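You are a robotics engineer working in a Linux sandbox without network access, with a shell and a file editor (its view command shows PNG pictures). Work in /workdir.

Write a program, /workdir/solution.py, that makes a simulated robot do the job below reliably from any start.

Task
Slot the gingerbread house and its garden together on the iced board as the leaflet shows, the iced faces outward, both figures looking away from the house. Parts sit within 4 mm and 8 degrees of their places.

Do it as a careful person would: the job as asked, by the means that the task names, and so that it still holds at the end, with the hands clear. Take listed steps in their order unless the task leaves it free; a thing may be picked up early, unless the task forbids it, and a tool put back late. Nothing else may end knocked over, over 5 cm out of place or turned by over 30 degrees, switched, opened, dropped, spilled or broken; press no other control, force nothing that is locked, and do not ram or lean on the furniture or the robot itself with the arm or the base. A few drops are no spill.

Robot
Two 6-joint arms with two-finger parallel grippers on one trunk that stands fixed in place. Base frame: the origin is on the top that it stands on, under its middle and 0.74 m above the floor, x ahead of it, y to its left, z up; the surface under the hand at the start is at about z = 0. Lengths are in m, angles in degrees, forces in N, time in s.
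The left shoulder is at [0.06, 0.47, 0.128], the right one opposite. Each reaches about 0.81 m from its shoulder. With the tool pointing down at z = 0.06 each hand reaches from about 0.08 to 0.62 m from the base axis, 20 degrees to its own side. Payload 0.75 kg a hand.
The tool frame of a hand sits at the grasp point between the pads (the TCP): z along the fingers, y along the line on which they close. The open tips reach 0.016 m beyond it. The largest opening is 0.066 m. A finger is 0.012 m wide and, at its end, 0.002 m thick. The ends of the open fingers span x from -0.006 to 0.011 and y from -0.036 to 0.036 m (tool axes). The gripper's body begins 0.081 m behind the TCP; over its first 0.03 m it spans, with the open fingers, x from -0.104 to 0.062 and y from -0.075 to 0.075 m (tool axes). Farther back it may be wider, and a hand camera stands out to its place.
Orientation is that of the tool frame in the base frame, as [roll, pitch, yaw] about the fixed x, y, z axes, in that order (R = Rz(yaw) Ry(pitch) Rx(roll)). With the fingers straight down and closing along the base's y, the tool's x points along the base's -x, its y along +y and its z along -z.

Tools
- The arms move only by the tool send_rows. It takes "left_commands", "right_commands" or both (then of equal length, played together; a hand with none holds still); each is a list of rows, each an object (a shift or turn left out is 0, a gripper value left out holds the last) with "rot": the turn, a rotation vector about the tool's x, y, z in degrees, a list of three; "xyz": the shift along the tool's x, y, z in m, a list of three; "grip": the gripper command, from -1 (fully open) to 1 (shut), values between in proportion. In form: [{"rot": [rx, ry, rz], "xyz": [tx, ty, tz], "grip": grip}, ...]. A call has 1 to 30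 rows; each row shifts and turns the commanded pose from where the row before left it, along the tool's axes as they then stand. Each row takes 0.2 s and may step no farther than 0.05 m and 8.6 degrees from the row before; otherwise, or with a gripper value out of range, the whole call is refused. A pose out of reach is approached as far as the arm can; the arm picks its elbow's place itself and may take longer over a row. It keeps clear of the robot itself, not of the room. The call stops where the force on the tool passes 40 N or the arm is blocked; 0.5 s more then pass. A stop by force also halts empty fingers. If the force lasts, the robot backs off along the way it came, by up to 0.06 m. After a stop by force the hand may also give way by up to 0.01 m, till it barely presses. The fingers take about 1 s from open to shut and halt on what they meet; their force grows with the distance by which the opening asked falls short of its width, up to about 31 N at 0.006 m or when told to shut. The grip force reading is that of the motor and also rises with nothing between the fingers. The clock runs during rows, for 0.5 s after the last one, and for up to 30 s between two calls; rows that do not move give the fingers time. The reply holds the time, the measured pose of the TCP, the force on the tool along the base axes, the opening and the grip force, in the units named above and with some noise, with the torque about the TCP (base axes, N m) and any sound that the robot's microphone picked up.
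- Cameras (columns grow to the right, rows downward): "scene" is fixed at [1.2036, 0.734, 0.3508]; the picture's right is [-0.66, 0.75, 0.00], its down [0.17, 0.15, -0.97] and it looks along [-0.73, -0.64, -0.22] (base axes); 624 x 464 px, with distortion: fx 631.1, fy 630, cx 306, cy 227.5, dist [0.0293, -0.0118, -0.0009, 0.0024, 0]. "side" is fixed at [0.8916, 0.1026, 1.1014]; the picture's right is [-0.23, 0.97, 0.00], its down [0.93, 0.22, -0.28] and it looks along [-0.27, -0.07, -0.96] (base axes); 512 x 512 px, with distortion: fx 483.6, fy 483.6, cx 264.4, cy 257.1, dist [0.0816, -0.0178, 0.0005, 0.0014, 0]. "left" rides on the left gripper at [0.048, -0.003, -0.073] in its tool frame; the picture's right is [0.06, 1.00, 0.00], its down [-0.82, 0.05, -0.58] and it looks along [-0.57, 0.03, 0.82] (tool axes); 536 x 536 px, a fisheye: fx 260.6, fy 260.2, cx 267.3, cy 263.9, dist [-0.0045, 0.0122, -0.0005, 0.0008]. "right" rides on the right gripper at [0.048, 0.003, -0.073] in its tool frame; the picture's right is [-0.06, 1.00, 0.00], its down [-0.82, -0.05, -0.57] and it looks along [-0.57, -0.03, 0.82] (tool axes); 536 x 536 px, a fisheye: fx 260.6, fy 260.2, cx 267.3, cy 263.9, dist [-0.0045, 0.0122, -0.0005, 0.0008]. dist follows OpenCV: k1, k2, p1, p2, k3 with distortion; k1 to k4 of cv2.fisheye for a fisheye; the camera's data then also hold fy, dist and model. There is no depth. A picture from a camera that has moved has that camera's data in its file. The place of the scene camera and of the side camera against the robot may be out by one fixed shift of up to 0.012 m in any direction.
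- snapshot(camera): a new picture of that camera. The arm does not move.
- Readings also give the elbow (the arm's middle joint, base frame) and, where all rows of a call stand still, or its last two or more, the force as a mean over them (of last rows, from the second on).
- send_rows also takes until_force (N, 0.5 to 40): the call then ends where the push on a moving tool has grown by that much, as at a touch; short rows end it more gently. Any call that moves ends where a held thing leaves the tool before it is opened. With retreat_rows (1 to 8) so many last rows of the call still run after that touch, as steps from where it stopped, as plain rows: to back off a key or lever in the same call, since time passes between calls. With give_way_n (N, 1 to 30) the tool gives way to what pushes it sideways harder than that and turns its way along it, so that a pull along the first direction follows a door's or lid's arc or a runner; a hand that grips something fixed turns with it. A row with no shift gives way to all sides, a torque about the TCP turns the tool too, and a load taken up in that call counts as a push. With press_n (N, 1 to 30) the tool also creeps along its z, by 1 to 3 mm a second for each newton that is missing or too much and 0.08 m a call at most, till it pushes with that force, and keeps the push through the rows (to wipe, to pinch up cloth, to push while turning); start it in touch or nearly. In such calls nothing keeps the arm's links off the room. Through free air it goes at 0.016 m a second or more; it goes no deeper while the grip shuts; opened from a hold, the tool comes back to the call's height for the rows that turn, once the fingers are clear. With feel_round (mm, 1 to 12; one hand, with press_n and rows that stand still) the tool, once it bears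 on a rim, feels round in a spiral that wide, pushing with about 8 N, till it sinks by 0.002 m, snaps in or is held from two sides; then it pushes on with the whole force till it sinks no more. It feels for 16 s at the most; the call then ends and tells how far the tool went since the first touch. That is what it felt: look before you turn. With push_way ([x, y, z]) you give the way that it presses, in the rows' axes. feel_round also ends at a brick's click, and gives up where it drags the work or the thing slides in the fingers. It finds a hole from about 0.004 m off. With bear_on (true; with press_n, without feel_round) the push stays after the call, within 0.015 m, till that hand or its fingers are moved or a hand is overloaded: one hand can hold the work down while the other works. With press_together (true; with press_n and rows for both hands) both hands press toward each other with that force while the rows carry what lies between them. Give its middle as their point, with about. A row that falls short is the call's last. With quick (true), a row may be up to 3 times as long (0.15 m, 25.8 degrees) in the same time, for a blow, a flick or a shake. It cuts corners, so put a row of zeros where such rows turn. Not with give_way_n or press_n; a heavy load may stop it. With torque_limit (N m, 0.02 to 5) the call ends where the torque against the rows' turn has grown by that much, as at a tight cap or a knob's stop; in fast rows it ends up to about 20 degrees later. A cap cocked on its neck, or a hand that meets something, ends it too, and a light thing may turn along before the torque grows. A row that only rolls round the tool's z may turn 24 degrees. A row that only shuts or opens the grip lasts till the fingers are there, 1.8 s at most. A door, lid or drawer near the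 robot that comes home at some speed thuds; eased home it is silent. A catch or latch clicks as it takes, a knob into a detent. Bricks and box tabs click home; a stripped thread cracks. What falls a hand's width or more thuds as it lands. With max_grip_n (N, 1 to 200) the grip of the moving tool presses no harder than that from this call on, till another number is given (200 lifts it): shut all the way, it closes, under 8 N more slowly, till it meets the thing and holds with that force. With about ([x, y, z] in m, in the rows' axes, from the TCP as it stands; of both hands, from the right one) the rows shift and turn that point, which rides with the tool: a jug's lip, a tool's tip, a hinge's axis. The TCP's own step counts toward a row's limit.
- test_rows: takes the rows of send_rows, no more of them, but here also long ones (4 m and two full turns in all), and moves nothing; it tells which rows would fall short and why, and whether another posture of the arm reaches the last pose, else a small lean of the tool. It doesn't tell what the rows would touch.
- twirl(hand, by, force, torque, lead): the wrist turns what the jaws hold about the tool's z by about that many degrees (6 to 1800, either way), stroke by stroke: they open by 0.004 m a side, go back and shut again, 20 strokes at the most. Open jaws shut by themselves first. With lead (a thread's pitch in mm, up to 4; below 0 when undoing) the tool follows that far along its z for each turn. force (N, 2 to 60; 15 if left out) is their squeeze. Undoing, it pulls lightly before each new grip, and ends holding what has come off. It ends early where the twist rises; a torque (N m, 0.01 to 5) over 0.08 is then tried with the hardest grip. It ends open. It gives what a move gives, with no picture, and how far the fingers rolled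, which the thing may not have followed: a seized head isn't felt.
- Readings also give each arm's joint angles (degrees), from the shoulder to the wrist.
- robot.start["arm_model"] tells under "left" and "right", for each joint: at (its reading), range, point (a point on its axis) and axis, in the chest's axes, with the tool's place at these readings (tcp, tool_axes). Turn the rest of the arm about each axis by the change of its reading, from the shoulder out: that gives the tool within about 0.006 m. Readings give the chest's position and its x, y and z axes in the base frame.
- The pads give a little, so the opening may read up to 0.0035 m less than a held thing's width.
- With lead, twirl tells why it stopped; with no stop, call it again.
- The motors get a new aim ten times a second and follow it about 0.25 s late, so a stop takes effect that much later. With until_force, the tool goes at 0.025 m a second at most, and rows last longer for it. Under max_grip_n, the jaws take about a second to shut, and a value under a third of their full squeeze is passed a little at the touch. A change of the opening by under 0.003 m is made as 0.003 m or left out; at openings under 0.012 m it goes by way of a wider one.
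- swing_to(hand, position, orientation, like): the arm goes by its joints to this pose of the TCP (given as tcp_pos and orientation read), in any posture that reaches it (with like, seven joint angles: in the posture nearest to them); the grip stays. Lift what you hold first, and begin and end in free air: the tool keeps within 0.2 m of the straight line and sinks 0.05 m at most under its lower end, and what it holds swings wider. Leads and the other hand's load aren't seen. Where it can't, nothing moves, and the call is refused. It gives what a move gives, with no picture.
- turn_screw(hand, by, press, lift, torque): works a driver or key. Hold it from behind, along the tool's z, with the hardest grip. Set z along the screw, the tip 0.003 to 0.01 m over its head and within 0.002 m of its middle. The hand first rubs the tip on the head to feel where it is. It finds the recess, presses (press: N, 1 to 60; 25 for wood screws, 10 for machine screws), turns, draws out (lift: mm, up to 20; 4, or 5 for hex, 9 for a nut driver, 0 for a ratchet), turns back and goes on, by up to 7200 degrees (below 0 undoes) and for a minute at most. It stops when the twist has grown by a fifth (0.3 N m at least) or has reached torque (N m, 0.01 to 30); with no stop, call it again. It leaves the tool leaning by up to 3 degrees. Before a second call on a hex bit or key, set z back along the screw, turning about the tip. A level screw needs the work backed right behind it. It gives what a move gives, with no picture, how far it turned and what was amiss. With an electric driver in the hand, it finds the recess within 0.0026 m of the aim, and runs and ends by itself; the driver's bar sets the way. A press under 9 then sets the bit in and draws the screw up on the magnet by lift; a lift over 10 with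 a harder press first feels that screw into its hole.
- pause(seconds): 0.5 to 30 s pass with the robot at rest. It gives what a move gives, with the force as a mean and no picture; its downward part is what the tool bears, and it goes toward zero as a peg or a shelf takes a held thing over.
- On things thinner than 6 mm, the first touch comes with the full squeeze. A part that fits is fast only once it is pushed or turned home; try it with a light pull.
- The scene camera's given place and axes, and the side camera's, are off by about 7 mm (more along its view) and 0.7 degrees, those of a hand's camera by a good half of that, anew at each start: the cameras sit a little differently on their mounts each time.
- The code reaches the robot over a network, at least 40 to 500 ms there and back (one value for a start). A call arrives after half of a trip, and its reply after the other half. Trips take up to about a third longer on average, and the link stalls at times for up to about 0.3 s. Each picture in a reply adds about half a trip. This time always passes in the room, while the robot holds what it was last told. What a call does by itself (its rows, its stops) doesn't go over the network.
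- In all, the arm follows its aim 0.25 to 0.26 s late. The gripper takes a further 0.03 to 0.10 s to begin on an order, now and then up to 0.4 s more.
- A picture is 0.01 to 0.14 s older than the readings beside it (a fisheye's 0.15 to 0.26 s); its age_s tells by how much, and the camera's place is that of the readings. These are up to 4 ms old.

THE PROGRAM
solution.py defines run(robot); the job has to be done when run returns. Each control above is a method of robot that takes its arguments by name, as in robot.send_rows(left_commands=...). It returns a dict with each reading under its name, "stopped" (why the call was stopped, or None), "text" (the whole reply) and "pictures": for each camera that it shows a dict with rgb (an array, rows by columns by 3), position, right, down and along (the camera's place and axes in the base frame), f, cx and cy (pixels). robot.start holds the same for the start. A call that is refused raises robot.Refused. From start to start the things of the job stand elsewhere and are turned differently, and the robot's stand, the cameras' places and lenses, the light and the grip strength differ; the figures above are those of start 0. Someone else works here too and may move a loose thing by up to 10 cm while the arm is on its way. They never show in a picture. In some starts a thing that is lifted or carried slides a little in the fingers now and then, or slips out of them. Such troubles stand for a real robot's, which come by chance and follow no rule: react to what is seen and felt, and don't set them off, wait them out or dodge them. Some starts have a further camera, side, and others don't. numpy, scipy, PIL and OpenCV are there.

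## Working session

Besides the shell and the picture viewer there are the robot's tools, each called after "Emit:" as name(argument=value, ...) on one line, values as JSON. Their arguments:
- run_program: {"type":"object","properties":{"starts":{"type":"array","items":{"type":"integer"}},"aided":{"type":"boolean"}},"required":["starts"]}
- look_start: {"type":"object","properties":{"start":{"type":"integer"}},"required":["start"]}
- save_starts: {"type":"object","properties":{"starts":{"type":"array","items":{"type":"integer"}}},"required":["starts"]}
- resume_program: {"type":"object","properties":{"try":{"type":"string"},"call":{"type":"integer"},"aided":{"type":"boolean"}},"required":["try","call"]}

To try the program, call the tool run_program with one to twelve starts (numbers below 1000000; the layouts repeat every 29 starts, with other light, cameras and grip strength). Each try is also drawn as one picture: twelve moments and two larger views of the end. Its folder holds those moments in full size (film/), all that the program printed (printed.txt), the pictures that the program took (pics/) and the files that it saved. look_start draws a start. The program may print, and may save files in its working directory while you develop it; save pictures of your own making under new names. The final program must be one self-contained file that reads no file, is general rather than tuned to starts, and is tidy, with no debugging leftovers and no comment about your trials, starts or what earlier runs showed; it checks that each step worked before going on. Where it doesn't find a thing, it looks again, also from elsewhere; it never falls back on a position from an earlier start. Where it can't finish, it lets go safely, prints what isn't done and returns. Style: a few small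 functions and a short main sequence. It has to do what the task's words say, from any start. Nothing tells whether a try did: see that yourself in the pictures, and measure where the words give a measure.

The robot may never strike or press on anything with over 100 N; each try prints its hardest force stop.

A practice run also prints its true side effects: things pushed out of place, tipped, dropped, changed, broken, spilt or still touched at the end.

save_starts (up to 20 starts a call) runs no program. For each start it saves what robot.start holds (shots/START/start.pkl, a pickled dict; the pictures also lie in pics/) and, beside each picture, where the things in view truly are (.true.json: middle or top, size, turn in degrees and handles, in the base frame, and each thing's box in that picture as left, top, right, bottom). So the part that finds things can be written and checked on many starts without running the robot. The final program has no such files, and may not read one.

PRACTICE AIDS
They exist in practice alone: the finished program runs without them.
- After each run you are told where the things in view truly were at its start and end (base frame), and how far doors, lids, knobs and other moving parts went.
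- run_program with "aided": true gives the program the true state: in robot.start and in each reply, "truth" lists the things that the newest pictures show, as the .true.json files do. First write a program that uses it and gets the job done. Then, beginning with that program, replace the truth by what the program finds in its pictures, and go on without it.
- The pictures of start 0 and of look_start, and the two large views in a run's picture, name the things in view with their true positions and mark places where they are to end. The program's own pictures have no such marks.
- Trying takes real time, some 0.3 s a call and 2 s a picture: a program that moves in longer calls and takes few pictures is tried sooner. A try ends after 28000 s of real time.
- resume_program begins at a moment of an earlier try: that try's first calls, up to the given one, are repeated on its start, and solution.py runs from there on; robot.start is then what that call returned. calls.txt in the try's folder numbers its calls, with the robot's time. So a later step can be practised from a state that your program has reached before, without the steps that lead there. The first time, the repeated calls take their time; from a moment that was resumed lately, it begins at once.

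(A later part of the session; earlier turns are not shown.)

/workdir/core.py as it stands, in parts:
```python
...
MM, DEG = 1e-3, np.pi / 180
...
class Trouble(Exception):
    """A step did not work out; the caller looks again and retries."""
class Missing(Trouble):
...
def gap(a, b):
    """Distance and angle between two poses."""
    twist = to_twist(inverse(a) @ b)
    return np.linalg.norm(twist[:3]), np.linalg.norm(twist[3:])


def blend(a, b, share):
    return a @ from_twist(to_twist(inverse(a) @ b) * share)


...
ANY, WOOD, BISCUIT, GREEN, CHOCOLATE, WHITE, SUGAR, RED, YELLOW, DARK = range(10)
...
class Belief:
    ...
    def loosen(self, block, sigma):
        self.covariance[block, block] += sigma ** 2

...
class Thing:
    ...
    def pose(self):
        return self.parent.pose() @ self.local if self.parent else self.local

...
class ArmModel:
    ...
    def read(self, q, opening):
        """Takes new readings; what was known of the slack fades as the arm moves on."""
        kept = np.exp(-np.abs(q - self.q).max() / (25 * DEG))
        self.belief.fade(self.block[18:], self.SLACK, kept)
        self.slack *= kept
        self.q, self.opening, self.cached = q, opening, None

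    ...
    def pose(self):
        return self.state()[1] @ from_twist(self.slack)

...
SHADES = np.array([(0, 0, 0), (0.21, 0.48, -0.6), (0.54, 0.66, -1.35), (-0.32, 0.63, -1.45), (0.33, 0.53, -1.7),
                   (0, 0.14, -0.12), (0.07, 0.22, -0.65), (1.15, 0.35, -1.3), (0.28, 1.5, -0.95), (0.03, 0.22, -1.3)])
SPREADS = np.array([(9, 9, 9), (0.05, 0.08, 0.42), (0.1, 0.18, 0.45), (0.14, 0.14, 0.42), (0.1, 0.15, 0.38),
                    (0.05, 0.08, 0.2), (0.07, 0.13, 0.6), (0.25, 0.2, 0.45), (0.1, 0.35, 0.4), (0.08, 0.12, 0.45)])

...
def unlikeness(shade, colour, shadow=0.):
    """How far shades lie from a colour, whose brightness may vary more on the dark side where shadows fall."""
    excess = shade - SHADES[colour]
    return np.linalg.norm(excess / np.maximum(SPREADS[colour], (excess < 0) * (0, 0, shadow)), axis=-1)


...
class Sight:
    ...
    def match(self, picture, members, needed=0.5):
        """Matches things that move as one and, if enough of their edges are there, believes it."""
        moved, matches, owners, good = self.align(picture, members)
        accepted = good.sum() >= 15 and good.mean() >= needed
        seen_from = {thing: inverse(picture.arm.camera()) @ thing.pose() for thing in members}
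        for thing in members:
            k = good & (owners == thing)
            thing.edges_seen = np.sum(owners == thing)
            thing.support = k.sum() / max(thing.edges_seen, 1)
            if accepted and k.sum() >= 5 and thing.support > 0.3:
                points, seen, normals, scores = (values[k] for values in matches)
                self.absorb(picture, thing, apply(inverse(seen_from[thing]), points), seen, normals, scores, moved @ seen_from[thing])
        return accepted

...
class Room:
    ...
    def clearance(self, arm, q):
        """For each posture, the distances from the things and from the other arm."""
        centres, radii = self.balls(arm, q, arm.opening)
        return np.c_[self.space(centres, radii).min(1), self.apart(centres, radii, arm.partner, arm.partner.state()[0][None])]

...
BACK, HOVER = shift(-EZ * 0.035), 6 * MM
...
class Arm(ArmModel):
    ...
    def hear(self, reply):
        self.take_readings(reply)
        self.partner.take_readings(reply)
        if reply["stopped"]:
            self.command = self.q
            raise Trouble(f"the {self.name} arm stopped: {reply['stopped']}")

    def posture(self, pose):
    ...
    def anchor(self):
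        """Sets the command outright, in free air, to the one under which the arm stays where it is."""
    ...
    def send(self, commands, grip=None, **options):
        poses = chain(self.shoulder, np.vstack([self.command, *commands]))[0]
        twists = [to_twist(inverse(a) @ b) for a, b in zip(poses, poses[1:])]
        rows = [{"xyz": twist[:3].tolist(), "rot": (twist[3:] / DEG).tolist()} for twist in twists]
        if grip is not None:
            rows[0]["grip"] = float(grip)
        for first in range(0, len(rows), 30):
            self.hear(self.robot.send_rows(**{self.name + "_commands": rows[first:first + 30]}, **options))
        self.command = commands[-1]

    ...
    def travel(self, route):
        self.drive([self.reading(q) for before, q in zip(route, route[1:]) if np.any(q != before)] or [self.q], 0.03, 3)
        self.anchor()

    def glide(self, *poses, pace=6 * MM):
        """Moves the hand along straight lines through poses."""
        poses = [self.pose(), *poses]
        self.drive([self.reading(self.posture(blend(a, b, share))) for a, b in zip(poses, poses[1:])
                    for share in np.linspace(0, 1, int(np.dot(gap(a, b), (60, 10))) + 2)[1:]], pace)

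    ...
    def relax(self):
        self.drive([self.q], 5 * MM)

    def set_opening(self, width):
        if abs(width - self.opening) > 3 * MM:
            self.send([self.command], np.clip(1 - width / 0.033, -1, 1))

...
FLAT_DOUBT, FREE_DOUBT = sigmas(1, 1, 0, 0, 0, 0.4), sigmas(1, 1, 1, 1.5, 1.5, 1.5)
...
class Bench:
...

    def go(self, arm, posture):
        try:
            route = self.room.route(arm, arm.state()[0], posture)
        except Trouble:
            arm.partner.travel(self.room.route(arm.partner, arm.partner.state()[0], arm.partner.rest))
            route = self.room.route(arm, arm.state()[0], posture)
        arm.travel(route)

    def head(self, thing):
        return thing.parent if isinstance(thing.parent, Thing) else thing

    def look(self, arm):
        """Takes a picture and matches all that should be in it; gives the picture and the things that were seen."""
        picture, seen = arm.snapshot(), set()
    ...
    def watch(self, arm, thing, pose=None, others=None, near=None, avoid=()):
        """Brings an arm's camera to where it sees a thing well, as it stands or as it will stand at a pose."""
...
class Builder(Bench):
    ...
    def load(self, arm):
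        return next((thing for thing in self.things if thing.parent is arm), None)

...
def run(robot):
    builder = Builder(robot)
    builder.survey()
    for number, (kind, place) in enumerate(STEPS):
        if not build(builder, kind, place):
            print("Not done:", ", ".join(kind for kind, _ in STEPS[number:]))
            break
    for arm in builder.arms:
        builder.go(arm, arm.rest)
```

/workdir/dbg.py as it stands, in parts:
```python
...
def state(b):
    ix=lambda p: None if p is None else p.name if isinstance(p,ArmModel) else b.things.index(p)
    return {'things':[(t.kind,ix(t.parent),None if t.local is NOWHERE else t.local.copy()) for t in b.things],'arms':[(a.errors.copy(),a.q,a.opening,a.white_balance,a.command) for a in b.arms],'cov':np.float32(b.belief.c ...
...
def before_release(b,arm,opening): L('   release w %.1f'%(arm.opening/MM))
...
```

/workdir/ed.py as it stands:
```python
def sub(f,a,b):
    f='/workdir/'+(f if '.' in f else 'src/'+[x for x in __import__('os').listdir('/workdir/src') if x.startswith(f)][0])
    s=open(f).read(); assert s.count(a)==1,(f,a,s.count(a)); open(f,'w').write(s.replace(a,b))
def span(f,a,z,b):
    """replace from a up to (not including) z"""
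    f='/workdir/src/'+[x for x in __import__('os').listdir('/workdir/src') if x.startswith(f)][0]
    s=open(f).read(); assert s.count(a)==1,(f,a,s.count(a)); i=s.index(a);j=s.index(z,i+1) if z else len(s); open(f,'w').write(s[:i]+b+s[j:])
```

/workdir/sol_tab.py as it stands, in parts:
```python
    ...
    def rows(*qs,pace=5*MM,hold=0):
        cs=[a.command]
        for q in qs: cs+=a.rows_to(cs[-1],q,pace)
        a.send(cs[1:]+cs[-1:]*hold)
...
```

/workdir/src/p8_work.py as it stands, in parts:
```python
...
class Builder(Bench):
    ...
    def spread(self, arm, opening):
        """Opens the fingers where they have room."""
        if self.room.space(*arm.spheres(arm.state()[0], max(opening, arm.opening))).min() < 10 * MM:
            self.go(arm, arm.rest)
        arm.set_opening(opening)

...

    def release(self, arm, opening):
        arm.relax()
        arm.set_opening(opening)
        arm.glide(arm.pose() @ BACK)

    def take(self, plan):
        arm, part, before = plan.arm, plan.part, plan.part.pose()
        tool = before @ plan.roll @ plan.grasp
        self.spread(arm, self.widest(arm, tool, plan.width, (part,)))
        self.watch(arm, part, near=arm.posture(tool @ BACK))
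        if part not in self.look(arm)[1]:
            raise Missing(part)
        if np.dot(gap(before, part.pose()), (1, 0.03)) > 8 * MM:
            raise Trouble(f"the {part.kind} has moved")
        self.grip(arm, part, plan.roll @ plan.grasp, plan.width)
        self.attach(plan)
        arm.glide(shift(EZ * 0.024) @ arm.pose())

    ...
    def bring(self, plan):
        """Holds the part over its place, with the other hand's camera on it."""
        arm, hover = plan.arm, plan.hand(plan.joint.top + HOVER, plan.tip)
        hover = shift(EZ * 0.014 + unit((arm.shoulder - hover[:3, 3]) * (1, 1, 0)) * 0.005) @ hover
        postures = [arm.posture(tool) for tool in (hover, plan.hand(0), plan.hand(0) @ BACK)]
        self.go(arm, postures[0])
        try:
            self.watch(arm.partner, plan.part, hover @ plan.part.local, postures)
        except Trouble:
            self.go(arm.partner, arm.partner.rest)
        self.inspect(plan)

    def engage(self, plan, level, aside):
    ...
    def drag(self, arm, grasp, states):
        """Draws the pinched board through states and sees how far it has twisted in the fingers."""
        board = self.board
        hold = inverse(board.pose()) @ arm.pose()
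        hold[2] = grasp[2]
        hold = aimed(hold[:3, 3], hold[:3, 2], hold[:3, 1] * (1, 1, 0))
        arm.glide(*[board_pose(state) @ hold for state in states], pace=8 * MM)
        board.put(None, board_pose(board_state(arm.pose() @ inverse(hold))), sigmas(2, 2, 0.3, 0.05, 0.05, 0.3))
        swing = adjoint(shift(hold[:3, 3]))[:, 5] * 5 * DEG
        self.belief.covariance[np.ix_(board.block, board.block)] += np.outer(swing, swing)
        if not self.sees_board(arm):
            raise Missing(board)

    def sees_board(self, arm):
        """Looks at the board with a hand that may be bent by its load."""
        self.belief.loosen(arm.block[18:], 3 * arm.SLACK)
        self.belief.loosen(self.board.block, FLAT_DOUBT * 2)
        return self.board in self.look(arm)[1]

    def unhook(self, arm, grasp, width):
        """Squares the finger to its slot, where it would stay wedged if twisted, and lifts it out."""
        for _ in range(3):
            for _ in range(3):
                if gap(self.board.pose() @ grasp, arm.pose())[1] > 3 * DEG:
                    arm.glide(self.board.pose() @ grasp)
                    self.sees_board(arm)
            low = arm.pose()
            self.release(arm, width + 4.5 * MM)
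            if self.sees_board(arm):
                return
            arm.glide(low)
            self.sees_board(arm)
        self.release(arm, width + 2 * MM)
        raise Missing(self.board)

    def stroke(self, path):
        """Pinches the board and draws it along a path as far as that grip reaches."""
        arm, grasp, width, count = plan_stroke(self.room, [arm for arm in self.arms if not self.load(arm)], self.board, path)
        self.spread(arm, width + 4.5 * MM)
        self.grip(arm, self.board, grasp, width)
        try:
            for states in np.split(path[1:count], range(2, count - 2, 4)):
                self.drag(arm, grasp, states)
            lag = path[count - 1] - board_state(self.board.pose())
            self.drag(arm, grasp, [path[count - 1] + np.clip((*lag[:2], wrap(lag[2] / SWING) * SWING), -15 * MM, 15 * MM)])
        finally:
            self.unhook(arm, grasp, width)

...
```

```bash
cd /workdir && cat dbg.py sol_dev.py solution.py ed.py rs.py show.py build.sh fk.sh; cat fake.py; cat t23.py t24.py
```

```text
"""debug hooks around core (development only)"""
import sys,pickle,time,traceback,os
sys.path.insert(0,'/workdir')
from core import *
import core,dev,vt
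np.set_printoptions(precision=1,suppress=True,linewidth=200)
G={'n':0,'calls':0,'t0':time.time()}
def L(*a):
    with open('log.txt','a') as f: print(*a,file=f)
def tw(T): t=to_twist(T);return '[%.1f %.1f %.1f | %.1f %.1f %.1f]'%(*(t[:3]/MM),*(t[3:]/DEG))
def bs(b): s=board_state(b.board.pose());return '(%.0f,%.0f,%.0f)'%(s[0]/MM,s[1]/MM,s[2]/SWING/DEG%360)
def wrap_method(cls,name,before=None,after=None):
    f=getattr(cls,name)
    def g(self,*a,**k):
        if before: before(self,*a,**k)
        r=f(self,*a,**k)
        if after: after(self,r,*a,**k)
        return r
    setattr(cls,name,g)
def state(b):
    ix=lambda p: None if p is None else p.name if isinstance(p,ArmModel) else b.things.index(p)
    return {'things':[(t.kind,ix(t.parent),None if t.local is NOWHERE else t.local.copy()) for t in b.things],'arms':[(a.errors.copy(),a.q,a.opening,a.white_balance,a.command) for a in b.arms],'cov':np.float32(b.belief.covariance)}
def restore(b,s):
    for t,(k,p,l) in zip(b.things,s['things']):
        t.parent=None if p is None else getattr(b,p) if isinstance(p,str) else b.things[p];t.local=NOWHERE if l is None else l
    for a,(e,q,o,w,c) in zip(b.arms,s['arms']): a.errors[:]=e;a.q,a.opening,a.white_balance,a.command,a.cached=q,o,w,c,None
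    b.belief.covariance=np.float64(s['cov'])
def after_snap(a,r):
    G['n']+=1;b=G['b']
    pickle.dump((state(b),a.name,G['raw']),open('look%03d.pkl'%G['n'],'wb'))
_P=Picture.__init__
def P(self,arm,data): G['raw']=data;_P(self,arm,data)
Picture.__init__=P
wrap_method(Arm,'snapshot',after=after_snap)
def after_look(b,r,arm):
    pic,seen=r;o=''
    for h in b.things:
        if b.head(h) is h and h.local is not NOWHERE:
            f=b.sight.family(h);n=sum(x.edges_seen for x in f)
            if n>=12: o+=' %s%s:%d/%d'%('' if h in seen else '!',h.kind[:6],100*sum(x.support*x.edges_seen for x in f)/n,n)
    L('   look %d %s%s'%(G['n'],arm.name[0],o))
wrap_method(Bench,'look',after=after_look)
def after_init(b,r,robot):
    G['b']=b
    for name in ('send_rows','swing_to','pause','snapshot'):
        def mk(f):
            def g(**k): G['calls']+=1;r=f(**k);G['time']=r.get('time_s',G.get('time'));return r
            return g
        try: setattr(robot,name,mk(getattr(robot,name)))
        except AttributeError: pass
wrap_method(Bench,'__init__',after=after_init)
def after_send(a,r,*x,**k):
    if G.get('trace'): G['trace'](a)
wrap_method(Arm,'send',after=after_send)
def before_fit(b,plan):
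    L('   inhand',tw(plan.part.local@plan.grasp),'q',plan.arm.q/DEG);G['eng']=0
    def tr(a):
        h,s=plan.offset(plan.tip);L('      h %.1f aside %s rot'%(h/MM,s),to_twist(inverse(plan.place())@plan.part.pose())[3:]/DEG)
    G['trace']=tr
def end_trace(*a,**k): G['trace']=None
wrap_method(Builder,'fit',before=before_fit)
def after_eng(b,r,plan,level,aside): G['eng']+=not r;L('    engage %.0f'%(level/MM),aside,r)
wrap_method(Builder,'engage',after=after_eng)
wrap_method(Builder,'press_home',after=lambda b,r,p:L('    home',r))
wrap_method(Builder,'let_go',before=end_trace)
def before_co(b,plan):
    G['trace']=None;L('MOVE',plan.part.kind,plan.arm.name,'cost %.1f width %.0f lean %.0f tip %d'%(plan.cost,plan.width/MM,np.arccos(-plan.grasp[2,2])/DEG,plan.tip),'grasp at',plan.grasp[:3,3]/MM,'board',bs(b),'call',G['calls'],'t %.0f'%(time.time()-G['t0']))
def after_co(b,r,plan):
    L('DONE',plan.part.kind,'misses',G['eng'],'seen at',G.get('seat'));G.setdefault('sum',[]).append('%s%s'%(plan.part.kind[:2],G['eng'] or ''))
wrap_method(Builder,'carry_out',before=before_co,after=after_co)
def before_put(t,parent,local,sigma):
    if isinstance(parent,Thing): G['seat']=tw(inverse(parent.pose()@local)@t.pose())
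wrap_method(Thing,'put',before=before_put)
def before_grip(b,arm,thing,grasp,width): G['g0']=thing.pose()
def after_grip(b,r,arm,thing,grasp,width): L('   grip',thing.kind,'w %.1f'%(arm.opening/MM),'err',tw(inverse(thing.pose()@grasp)@arm.pose()),'q',arm.q/DEG)
wrap_method(Builder,'grip',before=before_grip,after=after_grip)
def before_stroke(b,path):
    G['trace']=None;L('STROKE',bs(b),'to',path[-1]/(MM,MM,SWING*DEG),'n',len(path),'call',G['calls']);G['trace']=lambda a:L('      board',bs(b))
def after_stroke(b,r,path): G['trace']=None;L('   stroke end',bs(b));G.setdefault('sum',[]).append('S')
wrap_method(Builder,'stroke',before=before_stroke,after=after_stroke)
def before_rec(b,trouble):
    G['trace']=None;L('TROUBLE',trouble,'call',G['calls'],' <'.join('%s'%f.name for f in traceback.extract_tb(trouble.__traceback__)[::-1] if f.name!='g'))
wrap_method(Builder,'recover',before=before_rec)
def after_survey(b,r): L('SURVEY',[(t.kind,np.round(t.pose()[:3,3]*1e3).tolist(),round(heading(t.pose())/DEG)) for t in b.things if t.parent is None])
wrap_method(Bench,'survey',after=after_survey)
def before_release(b,arm,opening): L('   release w %.1f'%(arm.opening/MM))
wrap_method(Builder,'release',before=before_release)
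def after_review(b,r,plan):
    h,s=plan.offset(plan.tip);L('    review h %.1f'%(h/MM),s,'inhand',tw(plan.part.local@plan.grasp))
wrap_method(Builder,'review',after=after_review)
def after_study(b,r,arm,t): L('STUDY',np.round(t.pose()[:3,3]*1e3,1),'axis',np.round(t.pose()[:3,2],2).tolist())
wrap_method(Bench,'study',after=after_study)
def finish():
    print(' '.join(G.get('sum',[])),'| calls',G['calls'],'looks',G['n'],'real %.0f'%(time.time()-G['t0']),'cpu %.0f'%time.process_time())
    pickle.dump(state(G['b']),open('end.pkl','wb'))
def resumed(robot,run,n):
    """builder in the state before look n of a run (resume at the pause before that snapshot)"""
    b=Builder(robot);s,name,raw=pickle.load(open(f'/workdir/runs/{run}/look{n:03d}.pkl','rb'));restore(b,s)
    for a in b.arms: a.take_readings(robot.start)
    b.look(getattr(b,name));return b
import sys; sys.path.insert(0,'/workdir')
from dbg import *
def run(robot):
    try: core.run(robot)
    finally: finish()
def run(robot):
    print(robot.start['stopped']);print(robot.start['text'][:700])
def sub(f,a,b):
    f='/workdir/'+(f if '.' in f else 'src/'+[x for x in __import__('os').listdir('/workdir/src') if x.startswith(f)][0])
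    s=open(f).read(); assert s.count(a)==1,(f,a,s.count(a)); open(f,'w').write(s.replace(a,b))
def span(f,a,z,b):
    """replace from a up to (not including) z"""
    f='/workdir/src/'+[x for x in __import__('os').listdir('/workdir/src') if x.startswith(f)][0]
    s=open(f).read(); assert s.count(a)==1,(f,a,s.count(a)); i=s.index(a);j=s.index(z,i+1) if z else len(s); open(f,'w').write(s[:i]+b+s[j:])
"""python rs.py RUN N..: call number at which to resume for look N"""
import sys
c=[int(l.split()[0]) for l in open(f'/workdir/runs/{sys.argv[1]}/calls.txt') if 'snapshot' in l]
print([c[int(n)-1]-1 for n in sys.argv[2:]])
"""python show.py RUN N [N..]: look pictures with the model drawn after matching -> w/show.png"""
import sys;from dbg import *
import fake
def load(run,n):
    s,name,raw=pickle.load(open(f'{run}/look{n:03d}.pkl','rb'));b=Builder(fake.FakeRobot(0));restore(b,s);a=getattr(b,name)
    a.snapshot=lambda:Picture(a,raw);return b,a
if __name__=='__main__':
    import dbg;dbg.L=print
    run=sorted(__import__('glob').glob('/workdir/runs/'+sys.argv[1]+'*'))[0];ims=[]
    for arg in sys.argv[2:]:
        n,*crop=map(int,arg.split(','));b,a=load(run,n);pic,seen=b.look(a)
        k=1 if not crop else max(1,536//crop[2]);im=vt.draw(b.sight,pic,[t for t in b.things if t.local is not NOWHERE],k=max(k,1)) if not os.environ.get('RAW') else cv2.resize(np.uint8(np.clip(pic.rgb*255,0,255)),None,fx=k,fy=k,interpolation=cv2.INTER_CUBIC)
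        if crop: x,y,w=crop;im=cv2.resize(im[y*k:(y+w)*k,x*k:(x+w)*k],(536,536))
        ims.append(im)
    while len(ims)>3 and len(ims)%3: ims.append(ims[0]*0)
    cv2.imwrite('/workdir/w/show.png',np.vstack([np.hstack(ims[i:i+3]) for i in range(0,len(ims),3)])[:,:,::-1])
#!/bin/sh
cd /workdir && cat src/p*.py > core.py
#!/bin/sh
cd /workdir; export OMP_NUM_THREADS=1 OPENBLAS_NUM_THREADS=1
echo "$@" | tr ' ' '\n' | xargs -P2 -n1 python fake.py > w/fake.txt 2>&1; sort -n w/fake.txt | cut -c1-200
"""kinematic stand-in for the robot: tests planning logic only"""
import sys,pickle,time,traceback
from vt import *
class FakeRobot:
    def __init__(s,n): s.start=pickle.load(open(f'/workdir/shots/{n%29}/start.pkl','rb'))
CNT={'calls':0,'looks':0}
def patch():
    def drive(a,goals,pace,rests=0): a.read(goals[-1].copy(),a.opening);CNT['calls']+=1
    def so(a,w): a.read(a.q,w if w>0 else a.expect)
    Arm.drive=drive;Arm.anchor=lambda a:None;Arm.set_opening=so;Arm.squeeze=lambda a,f:so(a,0)
    def look(b,arm):
        CNT['looks']+=1;return None,set(b.things)
    Bench.look=look;Bench.study=lambda *a:None
    g=Builder.grip
    def grip(b,arm,thing,grasp,width): arm.expect=width-0.001;return g(b,arm,thing,grasp,width)
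    Builder.grip=grip
    c=Builder.carry_out
    def co(b,plan):
        LOG.append('%s%s%.1f%s'%(plan.part.kind[:2],plan.arm.name[0].upper(),plan.cost,('r' if plan.width>.01 and plan.part.kind not in('chimney','lollipop') or plan.width<.0045 else '')+('d%.0f'%(16-inverse(plan.grasp)[2,3]*1e3)+'b%.0f'%(np.arccos(abs(plan.grasp[2,1]))/DEG)+'r' if plan.width==.02 else '')+('' if plan.base is b.board else 'P')));c(b,plan)
    Builder.carry_out=co
    lg=Builder.let_go
    def let_go(b,plan):
        plan.arm.read(plan.arm.reading(plan.arm.posture(plan.hand(0))),plan.arm.opening);lg(b,plan)
    Builder.let_go=let_go
    st=Builder.stroke
    def stroke(b,path):
        st(b,path);s=board_state(b.board.pose());LOG.append('[%.0f]'%(s[2]/SWING/DEG%360))
    Builder.stroke=stroke
LOG=[]
def bench(s,pose=None):
    b=Builder(FakeRobot(s));th=truth(s)
    for a in b.arms:
        a.errors[:]=0;a.read(a.rest,0.066);a.command=a.rest
    t=[t for t in th if 'board' in t['name']][0]
    b.board.local=at(t['centre'][0]*1e3,t['centre'][1]*1e3,18,yaw=t['yaw']) if pose is None else at(pose[0],pose[1],18,yaw=pose[2])
    for a,nm,k in ((b.right,'chocolate door','door'),(b.left,'gingerbread man','man')):
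        u=[t for t in th if t['name']==nm][0];loc=[p for kk,p in RACKS[a.name] if kk==k][0]
        b.racks[a].local=at(u['centre'][0]*1e3,u['centre'][1]*1e3,20,yaw=u['yaw'])@inverse(loc)
    b.leaflet.local=at(min(285,t['centre'][0]*1e3-185),0,0,yaw=90)
    for l,x in zip(b.lollipops,(300,400)): l.local=at(x,560,10,yaw=180,pitch=80.8)
    rng=np.random.default_rng(s);cs=[[t['centre'] for t in truth(k) if 'lollipop' in t['name']][0] for k in (s,s+7,s+11,s+13,s+3,s+5)]
    for l in b.lollipops: l.local=NOWHERE
    for l in b.lollipops:
        while l.local is NOWHERE:
            c=np.array(cs.pop(0) if cs else (rng.uniform(.3,.6),.55))*1e3
            for yaw in rng.uniform(0,360,30):
                T=at(c[0],c[1],10,yaw=yaw)@at(x=20)@at(pitch=80.8);r=l.spheres()
                if b.room.space(apply(T,r[:,:3]),r[:,3],(l,),table=False).min()>0: l.local=T;break
    return b
if __name__=='__main__':
  patch()
  for s in map(int,sys.argv[1:]):
    b=bench(s);LOG.clear();t0=time.time()
    W=pickle.load(open('/workdir/w/worlds.pkl','rb'))
    if s in W:
        for t,(k,p,l) in zip(b.things,W[s]['things']): t.local=l
    for kind,local in STEPS:
        try: b.place(kind,local) or b.place(kind,local) or LOG.append('!!twice')
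        except Trouble as e:
            LOG.append('!!'+str(e)[:28])
            for p in b.loose_parts(kind,local)[:1]: p.put(b.board,local,SEATED)
            for a in b.arms: a.read(a.rest,0.066)
    print(s,'%.0fs'%(time.time()-t0),' '.join(x for x in LOG if x[0] in '![' or x[-1] in 'rP' or float(x[3:6])>1.75),flush=True)
"""support statistics over logged looks"""
import sys,glob;from show import *
import dbg;dbg.L=lambda *a:None
S={};low=[]
fs=[f for r in ('025_start3','025_start7','025_start13') for f in sorted(glob.glob(f'runs/{r}/look*.pkl'))[14:110:5] if not('13/' in f and int(f[-7:-4])>65)]+[f'runs/027_start3/look{n:03d}.pkl' for n in (17,18,19,20,21,42,43,44,50,51)]
for f in fs:
    core.RNG=np.random.default_rng(0);b,a=load(os.path.dirname(f),int(f[-7:-4]));pic,seen=b.look(a)
    for t in b.things:
        if t.edges_seen>20: S.setdefault(t.kind,[]).append(t.support)
    if '027' in f: low.append('%d%s'%(100*b.board.support,'' if b.board in seen else '!'))
print({k:(round(100*np.mean(v)),round(100*np.percentile(v,10))) for k,v in S.items()},low)
import sys,glob;from show import *
import dbg;dbg.L=lambda *a:None
ims=[]
for f in [f for r in ('025_start3','025_start7','025_start13') for f in sorted(glob.glob(f'runs/{r}/look*.pkl'))[0:14]]:
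    b,a=load(os.path.dirname(f),int(f[-7:-4]));t=[t for t in b.things if t.kind=='snowman'][0]
    if t.parent.local is NOWHERE: continue
    pic,seen=b.look(a)
    if t.edges_seen>25:
        x,y=pic.project(apply(inverse(a.camera())@t.pose(),np.array([0,0,.02]))).astype(int);w=40
        if min(x,y)<w or max(x,y)>536-w: continue
        im=vt.draw(b.sight,pic,b.sight.family(t.parent),k=4);ims.append(im[(y-w)*4:(y+w)*4,(x-w)*4:(x+w)*4]);print(f[5:],round(t.support,2),np.round(shades(pic.rgb)[y-3,x],2).tolist())
while len(ims)%5: ims.append(ims[0]*0)
cv2.imwrite('w/show.png',np.vstack([np.hstack(ims[i:i+5]) for i in range(0,min(len(ims),10),5)])[:,:,::-1])
```

```bash
cd /workdir && cat runs/028*/printed.txt | head -20; python - <<'E'
import pickle
s=pickle.load(open('shots/3/start.pkl','rb'));print(s.keys())
E
cat vt.py | head -60; tail -5 runs/027_start3/calls.txt | cut -c1-300
```

```text
None
time_s: 1416.4
left_tcp_pos: [0.3545, 0.0958, 0.0267]
left_orientation: [-179.4, 4.0, -164.6]
left_contact_force: [-7.0, 11.7, 2.7]
left_torque: [-0.65, -0.19, -1.02]
left_width: 0.0181
left_finger_force: 32.6
left_joint angles: [53.2, 29.7, 0.0, 86.8, -3.9, 61.6, 70.4]
left_elbow: [0.18, 0.31, 0.3591]
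left hand out of reach, approached as far as the arm can: row 13 (row 13: the arm would meet the other arm; short by 0.003 m and 1.0 degrees)
right_tcp_pos: [0.3284, 0.0559, 0.1443]
right_orientation: [-169.5, 36.2, -140.7]
right_contact_force: [0.4, 0.9, 0.1]
right_torque: [0.04, 0.0, -0.01]
right_width: 0.0298
right_finger_force: 0.1
right_joint angles: [72.1, 32.0, 0.0, 67.3, -32.9, 59.3, 4
dict_keys(['stopped', 'text', 'time_s', 'left_tcp_pos', 'left_orientation', 'left_contact_force', 'left_torque', 'left_width', 'left_finger_force', 'left_joint angles', 'left_elbow', 'right_tcp_pos', 'right_orientation', 'right_contact_force', 'right_torque', 'right_width', 'right_finger_force', 'right_joint angles', 'right_elbow', 'chest position', 'chest axes', 'pictures', 'arm_model'])
"""offline vision helpers"""
import pickle,json,glob,time,sys
from core import *
import core,dev
np.set_printoptions(precision=3,suppress=True,linewidth=170)
def setup():
    B=Belief();arms={h:ArmModel(B,h) for h in ('left','right')};things=[];return B,arms,things,Sight(B,list(arms.values()),things)
def feed(a,r):
    a.read(joint_angles(a.shoulder,dev.rpose(r,a.name)),r[a.name+'_width'])
def draw(S,pic,members,im=None,k=2):
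    if im is None: im=cv2.resize(np.uint8(np.clip(pic.rgb*255,0,255)),None,fx=k,fy=k,interpolation=cv2.INTER_CUBIC)
    o,p,n,i,u=S.outline(pic,members,np.eye(4),600)
    if len(p)==0: return im
    px=pic.project(p);off,sc=pic.find_edges(px,n,i,u,3);good=((np.abs(off)<1.2)&(sc>0.15)).any(1)
    for (x,y),g in zip(px,good): cv2.circle(im,(int((x+.5)*k*16-8),int((y+.5)*k*16-8)),14,(0,255,255) if g else (255,0,255),-1,cv2.LINE_AA,4)
    return im
def truth(s):
    th={}
    for f in glob.glob(f'/workdir/shots/{s%29}/pics/*.true.json'):
        for t in json.load(open(f))['things']: th[(t['name'],tuple(t['centre']))]=t
    return list(th.values())
967 1709.3 s swing_to
968 1720.3 s send_rows
969 1721.3 s swing_to
970 1723.1 s send_rows
971 1724.0 s swing_to
```

```bash
cd /workdir && python t24.py 2>&1 | tail -15
```

```text
025_start3/look009.pkl 0.84 [0.2199999988079071, 0.36000001430511475, -0.800000011920929]
025_start3/look010.pkl 0.82 [0.07000000029802322, 0.23000000417232513, -0.5299999713897705]
025_start7/look002.pkl 0.46 [0.2199999988079071, 0.4099999964237213, -0.9599999785423279]
025_start7/look005.pkl 0.81 [0.029999999329447746, 0.15000000596046448, -0.2199999988079071]
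025_start7/look006.pkl 0.35 [0.23000000417232513, 0.4399999976158142, -1.100000023841858]
025_start7/look007.pkl 0.38 [0.23000000417232513, 0.4099999964237213, -1.0]
025_start7/look009.pkl 0.63 [0.15000000596046448, 0.3400000035762787, -0.8999999761581421]
025_start7/look010.pkl 0.64 [0.20000000298023224, 0.38999998569488525, -1.0099999904632568]
025_start13/look002.pkl 0.48 [0.20999999344348907, 0.4000000059604645, -0.9399999976158142]
025_start13/look005.pkl 0.81 [0.019999999552965164, 0.14000000059604645, -0.09000000357627869]
025_start13/look006.pkl 0.26 [0.20000000298023224, 0.4300000071525574, -1.0]
025_start13/look007.pkl 0.53 [0.2199999988079071, 0.3700000047683716, -0.9200000166893005]
025_start13/look009.pkl 0.58 [0.12999999523162842, 0.33000001311302185, -0.6000000238418579]
025_start13/look010.pkl 0.54 [0.14000000059604645, 0.30000001192092896, -0.7300000190734863]
025_start13/look013.pkl 0.5 [0.1899999976158142, 0.44999998807907104, -0.9200000166893005]
```

```bash
cd /workdir && python t23.py && python - <<'E'
from ed import *
sub('p4','''    """How far shades lie from a colour, whose brightness may vary more on the dark side where shadows fall."""
    excess = shade - SHADES[colour]
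''','''    """How far shades lie from a colour; shadows may darken it, and sugar takes on the table's tint in them."""
    excess = shade - SHADES[colour]
    excess = excess + np.multiply.outer(colour == SUGAR, (0.18, 0.26, 0)) * excess[..., 2:]
''')
sub('p4','(0.07, 0.22, -0.65)','(0.11, 0.28, -0.65)')
sub('p4','(0.07, 0.13, 0.6)','(0.055, 0.08, 0.6)')
E
./build.sh; python t23.py;  python t24.py 2>&1 | tail -15 | cut -c1-32 | tr '\n' ' '
```

```text
{'wall': (93, 80), 'door': (87, 75), 'door gable': (89, 73), 'lower tree': (96, 88), 'board': (93, 85), 'leaflet': (79, 10), 'chimney': (90, 75), 'snowman': (48, 10), 'man': (91, 89), 'fence': (93, 86), 'lollipop': (80, 29), 'upper tree': (94, 87), 'window gable': (89, 77), 'roof': (89, 77)} ['92', '100', '82', '83', '53', '94', '59', '92', '92', '96']
{'wall': (93, 80), 'door': (87, 75), 'door gable': (89, 73), 'lower tree': (96, 88), 'board': (94, 87), 'leaflet': (79, 10), 'chimney': (90, 74), 'snowman': (69, 33), 'man': (91, 89), 'fence': (93, 86), 'lollipop': (72, 14), 'upper tree': (94, 87), 'window gable': (89, 77), 'roof': (89, 77)} ['92', '97', '82', '82', '82!', '94', '94', '92', '90', '100']
025_start3/look009.pkl 0.95 [0.2 025_start3/look010.pkl 0.82 [0.0 025_start7/look002.pkl 0.89 [0.2 025_start7/look005.pkl 0.84 [0.0 025_start7/look006.pkl 0.84 [0.2 025_start7/look007.pkl 0.69 [0.2 025_start7/look009.pkl 0.83 [0.1 025_start7/look010.pkl 0.8 [0.20 025_start13/look002.pkl 0.91 [0. 025_start13/look005.pkl 0.86 [0. 025_start13/look006.pkl 0.84 [0. 025_start13/look007.pkl 0.8 [0.2 025_start13/look009.pkl 0.77 [0. 025_start13/look010.pkl 0.76 [0. 025_start13/look013.pkl 0.63 [0. 
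```

```bash
cd /workdir && grep -v -e '^      ' runs/027_start3/log.txt | sed -n 1,60p | cut -c1-170; python show.py 027 18 19 20 21 43 44 >/dev/null
```

```text
   look 1 l board:92/66 !leafle:47/61 lollip:100/86
   look 2 l rack:68/47 lollip:97/121
   look 3 l !rack:8/12 lollip:72/104
   look 4 l rack:93/258 lollip:99/107
STUDY [612.4 463.5  10.6] axis [-0.41, 0.9, 0.14]
   look 5 l leafle:57/40 rack:90/186 lollip:99/122
   look 6 l !leafle:44/59 lollip:99/104
   look 7 l board:92/279 !leafle:49/291 rack:92/88 lollip:100/87
STUDY [292.9 277.5  10.2] axis [-0.2, 0.97, 0.15]
MOVE lollipop left cost 0.9 width 20 lean 36 tip -11 grasp at [-7.6 -2.4  6.7] board (455,-4,133) call 26 t 21
   look 8 l board:75/99 rack:97/105 lollip:98/100
   look 9 l lollip:96/62
   grip lollipop w 16.9 err [1.9 -0.9 -2.4 | 0.0 0.1 -0.1] q [ 14.4  50.8  62.9 -46.1  76.8 120.8]
   look 10 r board:83/183 leafle:100/50 lollip:96/89 lollip:94/114
   look 11 l board:90/127 leafle:87/83 rack:87/71 lollip:100/30
   inhand [-2.5 0.1 2.5 | 0.7 1.3 0.4] q [-37.4  27.1  82.3 -29.3  63.7 -73.6]
    engage 12 [0. 0.] True
    home True
   release w 16.9
   look 12 r board:85/183 leafle:100/49 rack:100/58 lollip:98/83 lollip:95/114
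   look 13 l board:87/142 leafle:94/67 rack:92/176 lollip:98/54
DONE lollipop misses 0 seen at [0.4 0.3 -0.1 | -0.0 0.7 0.1]
   look 14 l board:97/42 !leafle:49/89 lollip:98/86
   look 15 l leafle:50/67 rack:87/79 lollip:98/108
   look 16 l leafle:67/37 rack:84/233 lollip:96/124
STUDY [292.8 277.6   9.7] axis [-0.2, 0.97, 0.15]
STROKE (455,-4,133) to [445.  65. 240.] n 25 call 80
   look 17 l board:93/87 rack:97/36
   grip board w 15.6 err [-0.3 -0.0 2.2 | 0.1 0.1 -0.1] q [-41.3  41.   66.4   3.5  70.5   7.5]
   look 18 l board:85/69
   look 19 l board:57/63 rack:98/57
   look 20 l board:60/69 lollip:100/35
   look 21 l !board:52/63 leafle:88/34 lollip:96/64
   look 22 l !board:59/54 lollip:100/17
   look 23 l !board:24/53 rack:96/32
   look 24 l !board:16/50 rack:100/43
   release w 15.6
   look 25 l !board:17/52 rack:96/171
   look 26 l !board:5/39 rack:89/73
   look 27 l !board:10/59 rack:96/30
   look 28 l !board:8/57 rack:92/28
   look 29 l !board:10/64 rack:100/29
   release w 21.9
   look 30 l !board:8/90 rack:93/196
   look 31 l !board:8/35 rack:72/92
   look 32 l !board:13/53 rack:100/32
   look 33 l !board:5/56 rack:100/31
   look 34 l !board:5/56 rack:96/30
   release w 21.1
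   look 35 l !board:9/73 rack:92/188
   look 36 l !board:18/37 rack:88/53
   release w 21.1
TROUBLE the board is not seen where it should be call 152 unhook <stroke <place <build
   look 37 l leafle:68/29 rack:87/347 lollip:98/77
   look 38 l leafle:100/118 rack:86/364 lollip:98/110
   look 39 l board:100/27 leafle:96/84 lollip:97/99
   look 40 l board:82/51 leafle:100/69 rack:95/24 lollip:96/77
   look 41 l board:89/84 rack:94/247 lollip:99/104
STUDY [293.1 277.8   9.7] axis [-0.2, 0.97, 0.15]
STROKE (453,11,166) to [445.  65. 240.] n 19 call 172
```

View /workdir/w/show.png

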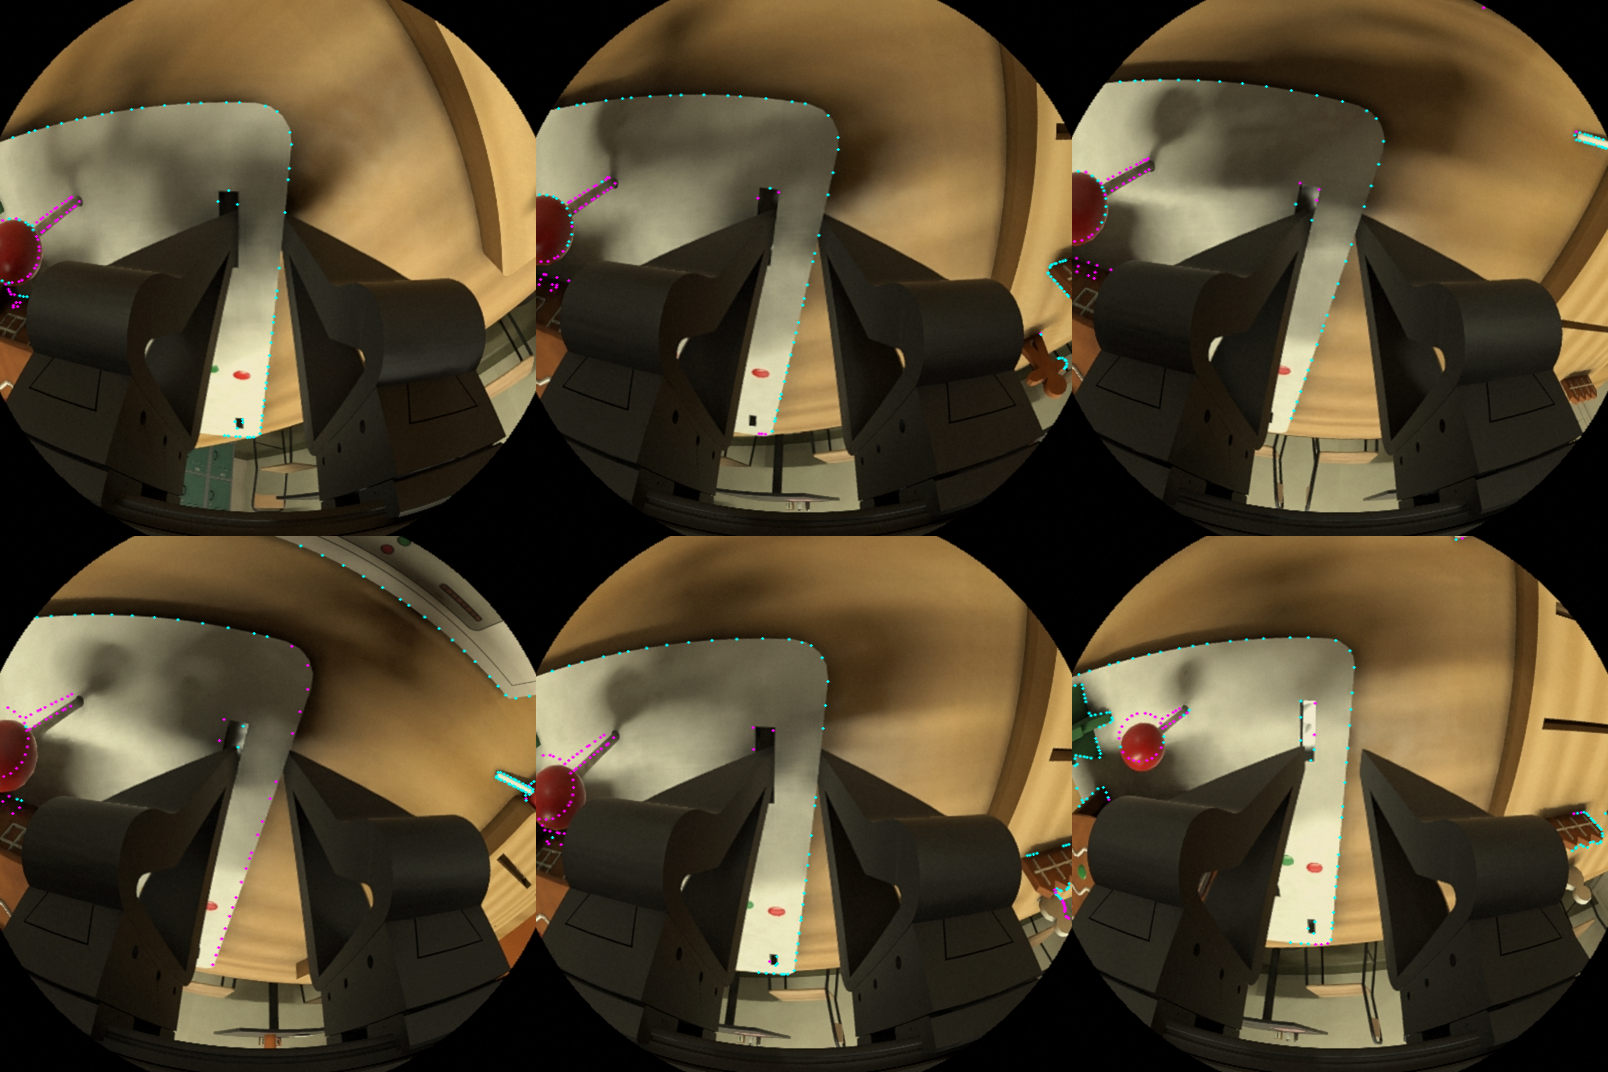

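```bash
cd /workdir && python - <<'E'
from ed import *
sub('p4','''        accepted = good.sum() >= 15 and good.mean() >= needed
''','''        own = good[owners == members[0]]
        accepted = good.sum() >= 15 and good.mean() >= needed or own.sum() >= 25 and own.mean() >= needed + 0.2
''')
sub('p6','''            raise Trouble(f"the {self.name} arm stopped: {reply['stopped']}")
''','''            raise Trouble(f"the {self.name} arm stopped: {reply['stopped']}")
''')
sub('p6','''            self.hear(self.robot.send_rows(**{self.name + "_commands": rows[first:first + 30]}, **options))
''','''            reply = self.robot.send_rows(**{self.name + "_commands": rows[first:first + 30]}, **options)
            self.hear(reply)
            if "out of reach" in reply["text"]:
                self.anchor()
                raise Trouble(f"the {self.name} arm fell short")
''')
sub('p7','''    def go(self, arm, posture):
        try:
            route = self.room.route(arm, arm.state()[0], posture)
        except Trouble:
            arm.partner.travel(self.room.route(arm.partner, arm.partner.state()[0], arm.partner.rest))
            route = self.room.route(arm, arm.state()[0], posture)
        arm.travel(route)
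''','''    def go(self, arm, posture):
        try:
            route = self.room.route(arm, arm.state()[0], posture)
        except Trouble:
            self.retire(arm.partner)
            route = self.room.route(arm, arm.state()[0], posture)
        arm.travel(route)

    def retire(self, arm):
        if np.abs(arm.state()[0] - arm.rest).max() > 5 * DEG:
            arm.travel(self.room.route(arm, arm.state()[0], arm.rest))
''')
sub('p8','''        tool = before @ plan.roll @ plan.grasp
        self.spread(''','''        tool = before @ plan.roll @ plan.grasp
        self.go(arm.partner, arm.partner.rest)
        self.spread(''')
span('p8','''        if not self.sees_board(arm):
            raise Missing(board)''','    def stroke(','''        self.sees_board(arm)

    def sees_board(self, arm):
        """Looks at the board with a hand that may be bent by its load."""
        self.belief.loosen(arm.block[18:], 3 * arm.SLACK)
        self.belief.loosen(self.board.block, FLAT_DOUBT * 2)
        return self.board in self.look(arm)[1]

    def unhook(self, arm, grasp, width):
        """Squares the finger to its slot, where it would stay wedged if twisted, and lifts it out."""
        for _ in range(3):
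            for _ in range(3):
                if gap(self.board.pose() @ grasp, arm.pose())[1] > 3 * DEG:
                    arm.glide(self.board.pose() @ grasp)
                    self.sees_board(arm)
            low = arm.pose()
            self.release(arm, width + 4.5 * MM, 0.5)
            if self.sees_board(arm):
                arm.glide(low @ BACK)
                return
            arm.glide(low)
            self.sees_board(arm)
        self.release(arm, width + 2 * MM)
        raise Missing(self.board)

''')
sub('p8','''    def release(self, arm, opening):
        arm.relax()
        arm.set_opening(opening)
        arm.glide(arm.pose() @ BACK)
''','''    def release(self, arm, opening, share=1.):
        arm.relax()
        arm.set_opening(opening)
        arm.glide(arm.pose() @ blend(np.eye(4), BACK, share))
''')
sub('p8','''        self.spread(arm, width + 4.5 * MM)
''','''        self.go(arm.partner, arm.partner.rest)
        self.spread(arm, width + 4.5 * MM)
''')
sub('p7','''    def go(self, arm, posture):
        try:
            route = self.room.route(arm, arm.state()[0], posture)
        except Trouble:
            self.retire(arm.partner)
            route = self.room.route(arm, arm.state()[0], posture)
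        arm.travel(route)

    def retire(self, arm):
        if np.abs(arm.state()[0] - arm.rest).max() > 5 * DEG:
            arm.travel(self.room.route(arm, arm.state()[0], arm.rest))
''','''    def go(self, arm, posture):
        """Takes an arm to a posture; the other one makes way if need be."""
        try:
            route = self.room.route(arm, arm.state()[0], posture)
        except Trouble:
            arm.partner.travel(self.room.route(arm.partner, arm.partner.state()[0], arm.partner.rest))
            route = self.room.route(arm, arm.state()[0], posture)
        arm.travel(route)

    def retire(self, arm):
        if np.abs(arm.state()[0] - arm.rest).max() > 5 * DEG:
            self.go(arm, arm.rest)
''')
s=open('src/p8_work.py').read().replace('self.go(arm.partner, arm.partner.rest)','self.retire(arm.partner)').replace('self.go(arm, arm.rest)','self.retire(arm)');open('src/p8_work.py','w').write(s)
sub('p7','''            self.go(arm, arm.rest)
        raise''','''            self.retire(arm)
        raise''')
sub('p9','builder.go(arm, arm.rest)','builder.retire(arm)')
sub('dbg.py','def before_release(b,arm,opening):','def before_release(b,arm,opening,share=1):')
E
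./build.sh; grep -v -e '^      ' runs/027_start3/log.txt | sed -n 61,120p | cut -c1-170; cat runs/027_start3/solution.py
```

```text
   look 42 l board:80/86 rack:98/72 lollip:100/26
   grip board w 15.6 err [-0.0 -0.1 1.1 | -0.2 0.2 -0.1] q [-47.3  30.1  86.    3.6  62.  -31.2]
   look 43 l !board:52/65 rack:51/72
   release w 15.6
   look 44 l board:72/95 rack:95/68
TROUBLE the board is not seen where it should be call 190 drag <stroke <place <build
   look 45 l leafle:98/67 rack:88/295 lollip:95/114
   look 46 l leafle:100/117 rack:86/368 lollip:99/110
   look 47 l board:90/50 leafle:100/84 lollip:98/97
   look 48 l board:84/44 leafle:100/37 rack:97/73 lollip:99/102
   look 49 l !board:100/14 leafle:72/40 lollip:100/122
STUDY [293.  278.    9.4] axis [-0.2, 0.97, 0.15]
STROKE (458,23,164) to [440.  80. 195.] n 12 call 210
   look 50 l board:73/88 rack:91/69
   grip board w 15.6 err [0.2 -0.2 1.1 | 0.0 0.1 -0.2] q [-45.3  29.3  87.4   3.5  61.2 -27.1]
   look 51 l !board:50/64 rack:100/35
   release w 15.6
   look 52 l board:75/93 !leafle:91/12 rack:93/77 lollip:96/50
TROUBLE the board is not seen where it should be call 226 drag <stroke <place <build
   look 53 l leafle:97/67 rack:85/305 lollip:96/114
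   look 54 l leafle:100/117 rack:87/368 lollip:99/110
   look 55 l leafle:72/44 lollip:99/106
   look 56 l board:68/146 leafle:100/48 lollip:98/75
TROUBLE no free way for the left arm call 244 route <go <watch <study <place <build
   look 57 l leafle:80/25 lollip:98/104
   look 58 l board:64/127 lollip:98/80
import sys; sys.path.insert(0,'/workdir')
from dbg import *
def run(robot):
    b=resumed(robot,'025_start3',120)
    try:
        for kind,place in STEPS[12:]:
            if not build(b,kind,place): break
        for a in b.arms: b.go(a,a.rest)
    finally: finish()
```

```bash
cd /workdir && cat > t25.py <<'E'
import sys;from show import *
import dbg;dbg.L=print
b,a=load('runs/027_start3',56);b.look(a)
for x in b.arms: print(x.name,x.q/DEG,x.pose()[:3,3]/MM,b.room.clearance(x,x.state()[0][None])/MM, x.opening)
s=pickle.load(open('runs/027_start3/look057.pkl','rb'))[0]
print([q[1]/DEG for q in s['arms']])
b.right.read(b.right.rest,b.right.opening)
l=[l for l in b.lollipops if l.parent is None][0]
for i in range(12):
    def go(arm,post):
        t=time.time()
        try: r=len(b.room.route(arm,arm.state()[0],post))
        except Trouble as e: r=e
        print(post/DEG,b.room.clearance(arm,post[None])/MM,r,'%.1f'%(time.time()-t))
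    b.go=go;b.watch(a,l)
E
python t25.py
```

```text
   look 0 l board:69/146 leafle:100/48 lollip:97/75
left [-17.   16.  106.8 -26.9  79.9  65.1] [345.7 287.4  79.4] [[ 38.3 520.1]] 0.0215
right [16.9 -4.2 88.6  1.1 95.9 18.1] [ 380.1 -369.2  261.6] [[ 86.  520.1]] 0.0298
[array([-43.9,  34.3,  81.9,   1.2,  99.7,  81.1]), array([16.7, -4.2, 88.7,  1.1, 96. , 18.1])]
[-31.7  31.7  83.3 -13.9 100.6  65.8] [[ 31.5 420.3]] 2 0.0
[-38.7  35.4  79.8  -6.6 103.8  72.9] [[ 35.  397.1]] 5 0.1
[-21.8  13.  109.9 -26.9  75.2  67.9] [[ 30.1 485.5]] 2 0.0
[-32.8  25.2  93.3 -14.2  90.6  89. ] [[ 29.9 427. ]] 5 0.1
[-33.5  28.2  87.7 -12.3  96.1  82.8] [[ 34.5 416.4]] 2 0.0
[-29.5  30.2  86.7 -16.6  97.4  54.2] [[ 26.2 438.6]] 5 0.1
[-44.6  28.1  88.6   0.3  95.1  95.3] [[ 39.2 386.5]] 5 0.1
[-34.9  34.1  82.7 -11.5 101.1  65.6] [[ 27.3 412.9]] 4 0.1
[-31.2  22.4  95.4 -15.1  88.   74.3] [[ 31.4 430. ]] 2 0.0
[-24.9  18.8 101.9 -22.4  82.4  57.7] [[ 28.  467.6]] 2 0.0
[-29.8   8.5 113.5 -19.2  68.   84.3] [[ 30.6 458. ]] 5 0.1
[-30.3  26.6  91.  -16.2  93.1  77.8] [[ 28.6 430.3]] 5 0.1
```

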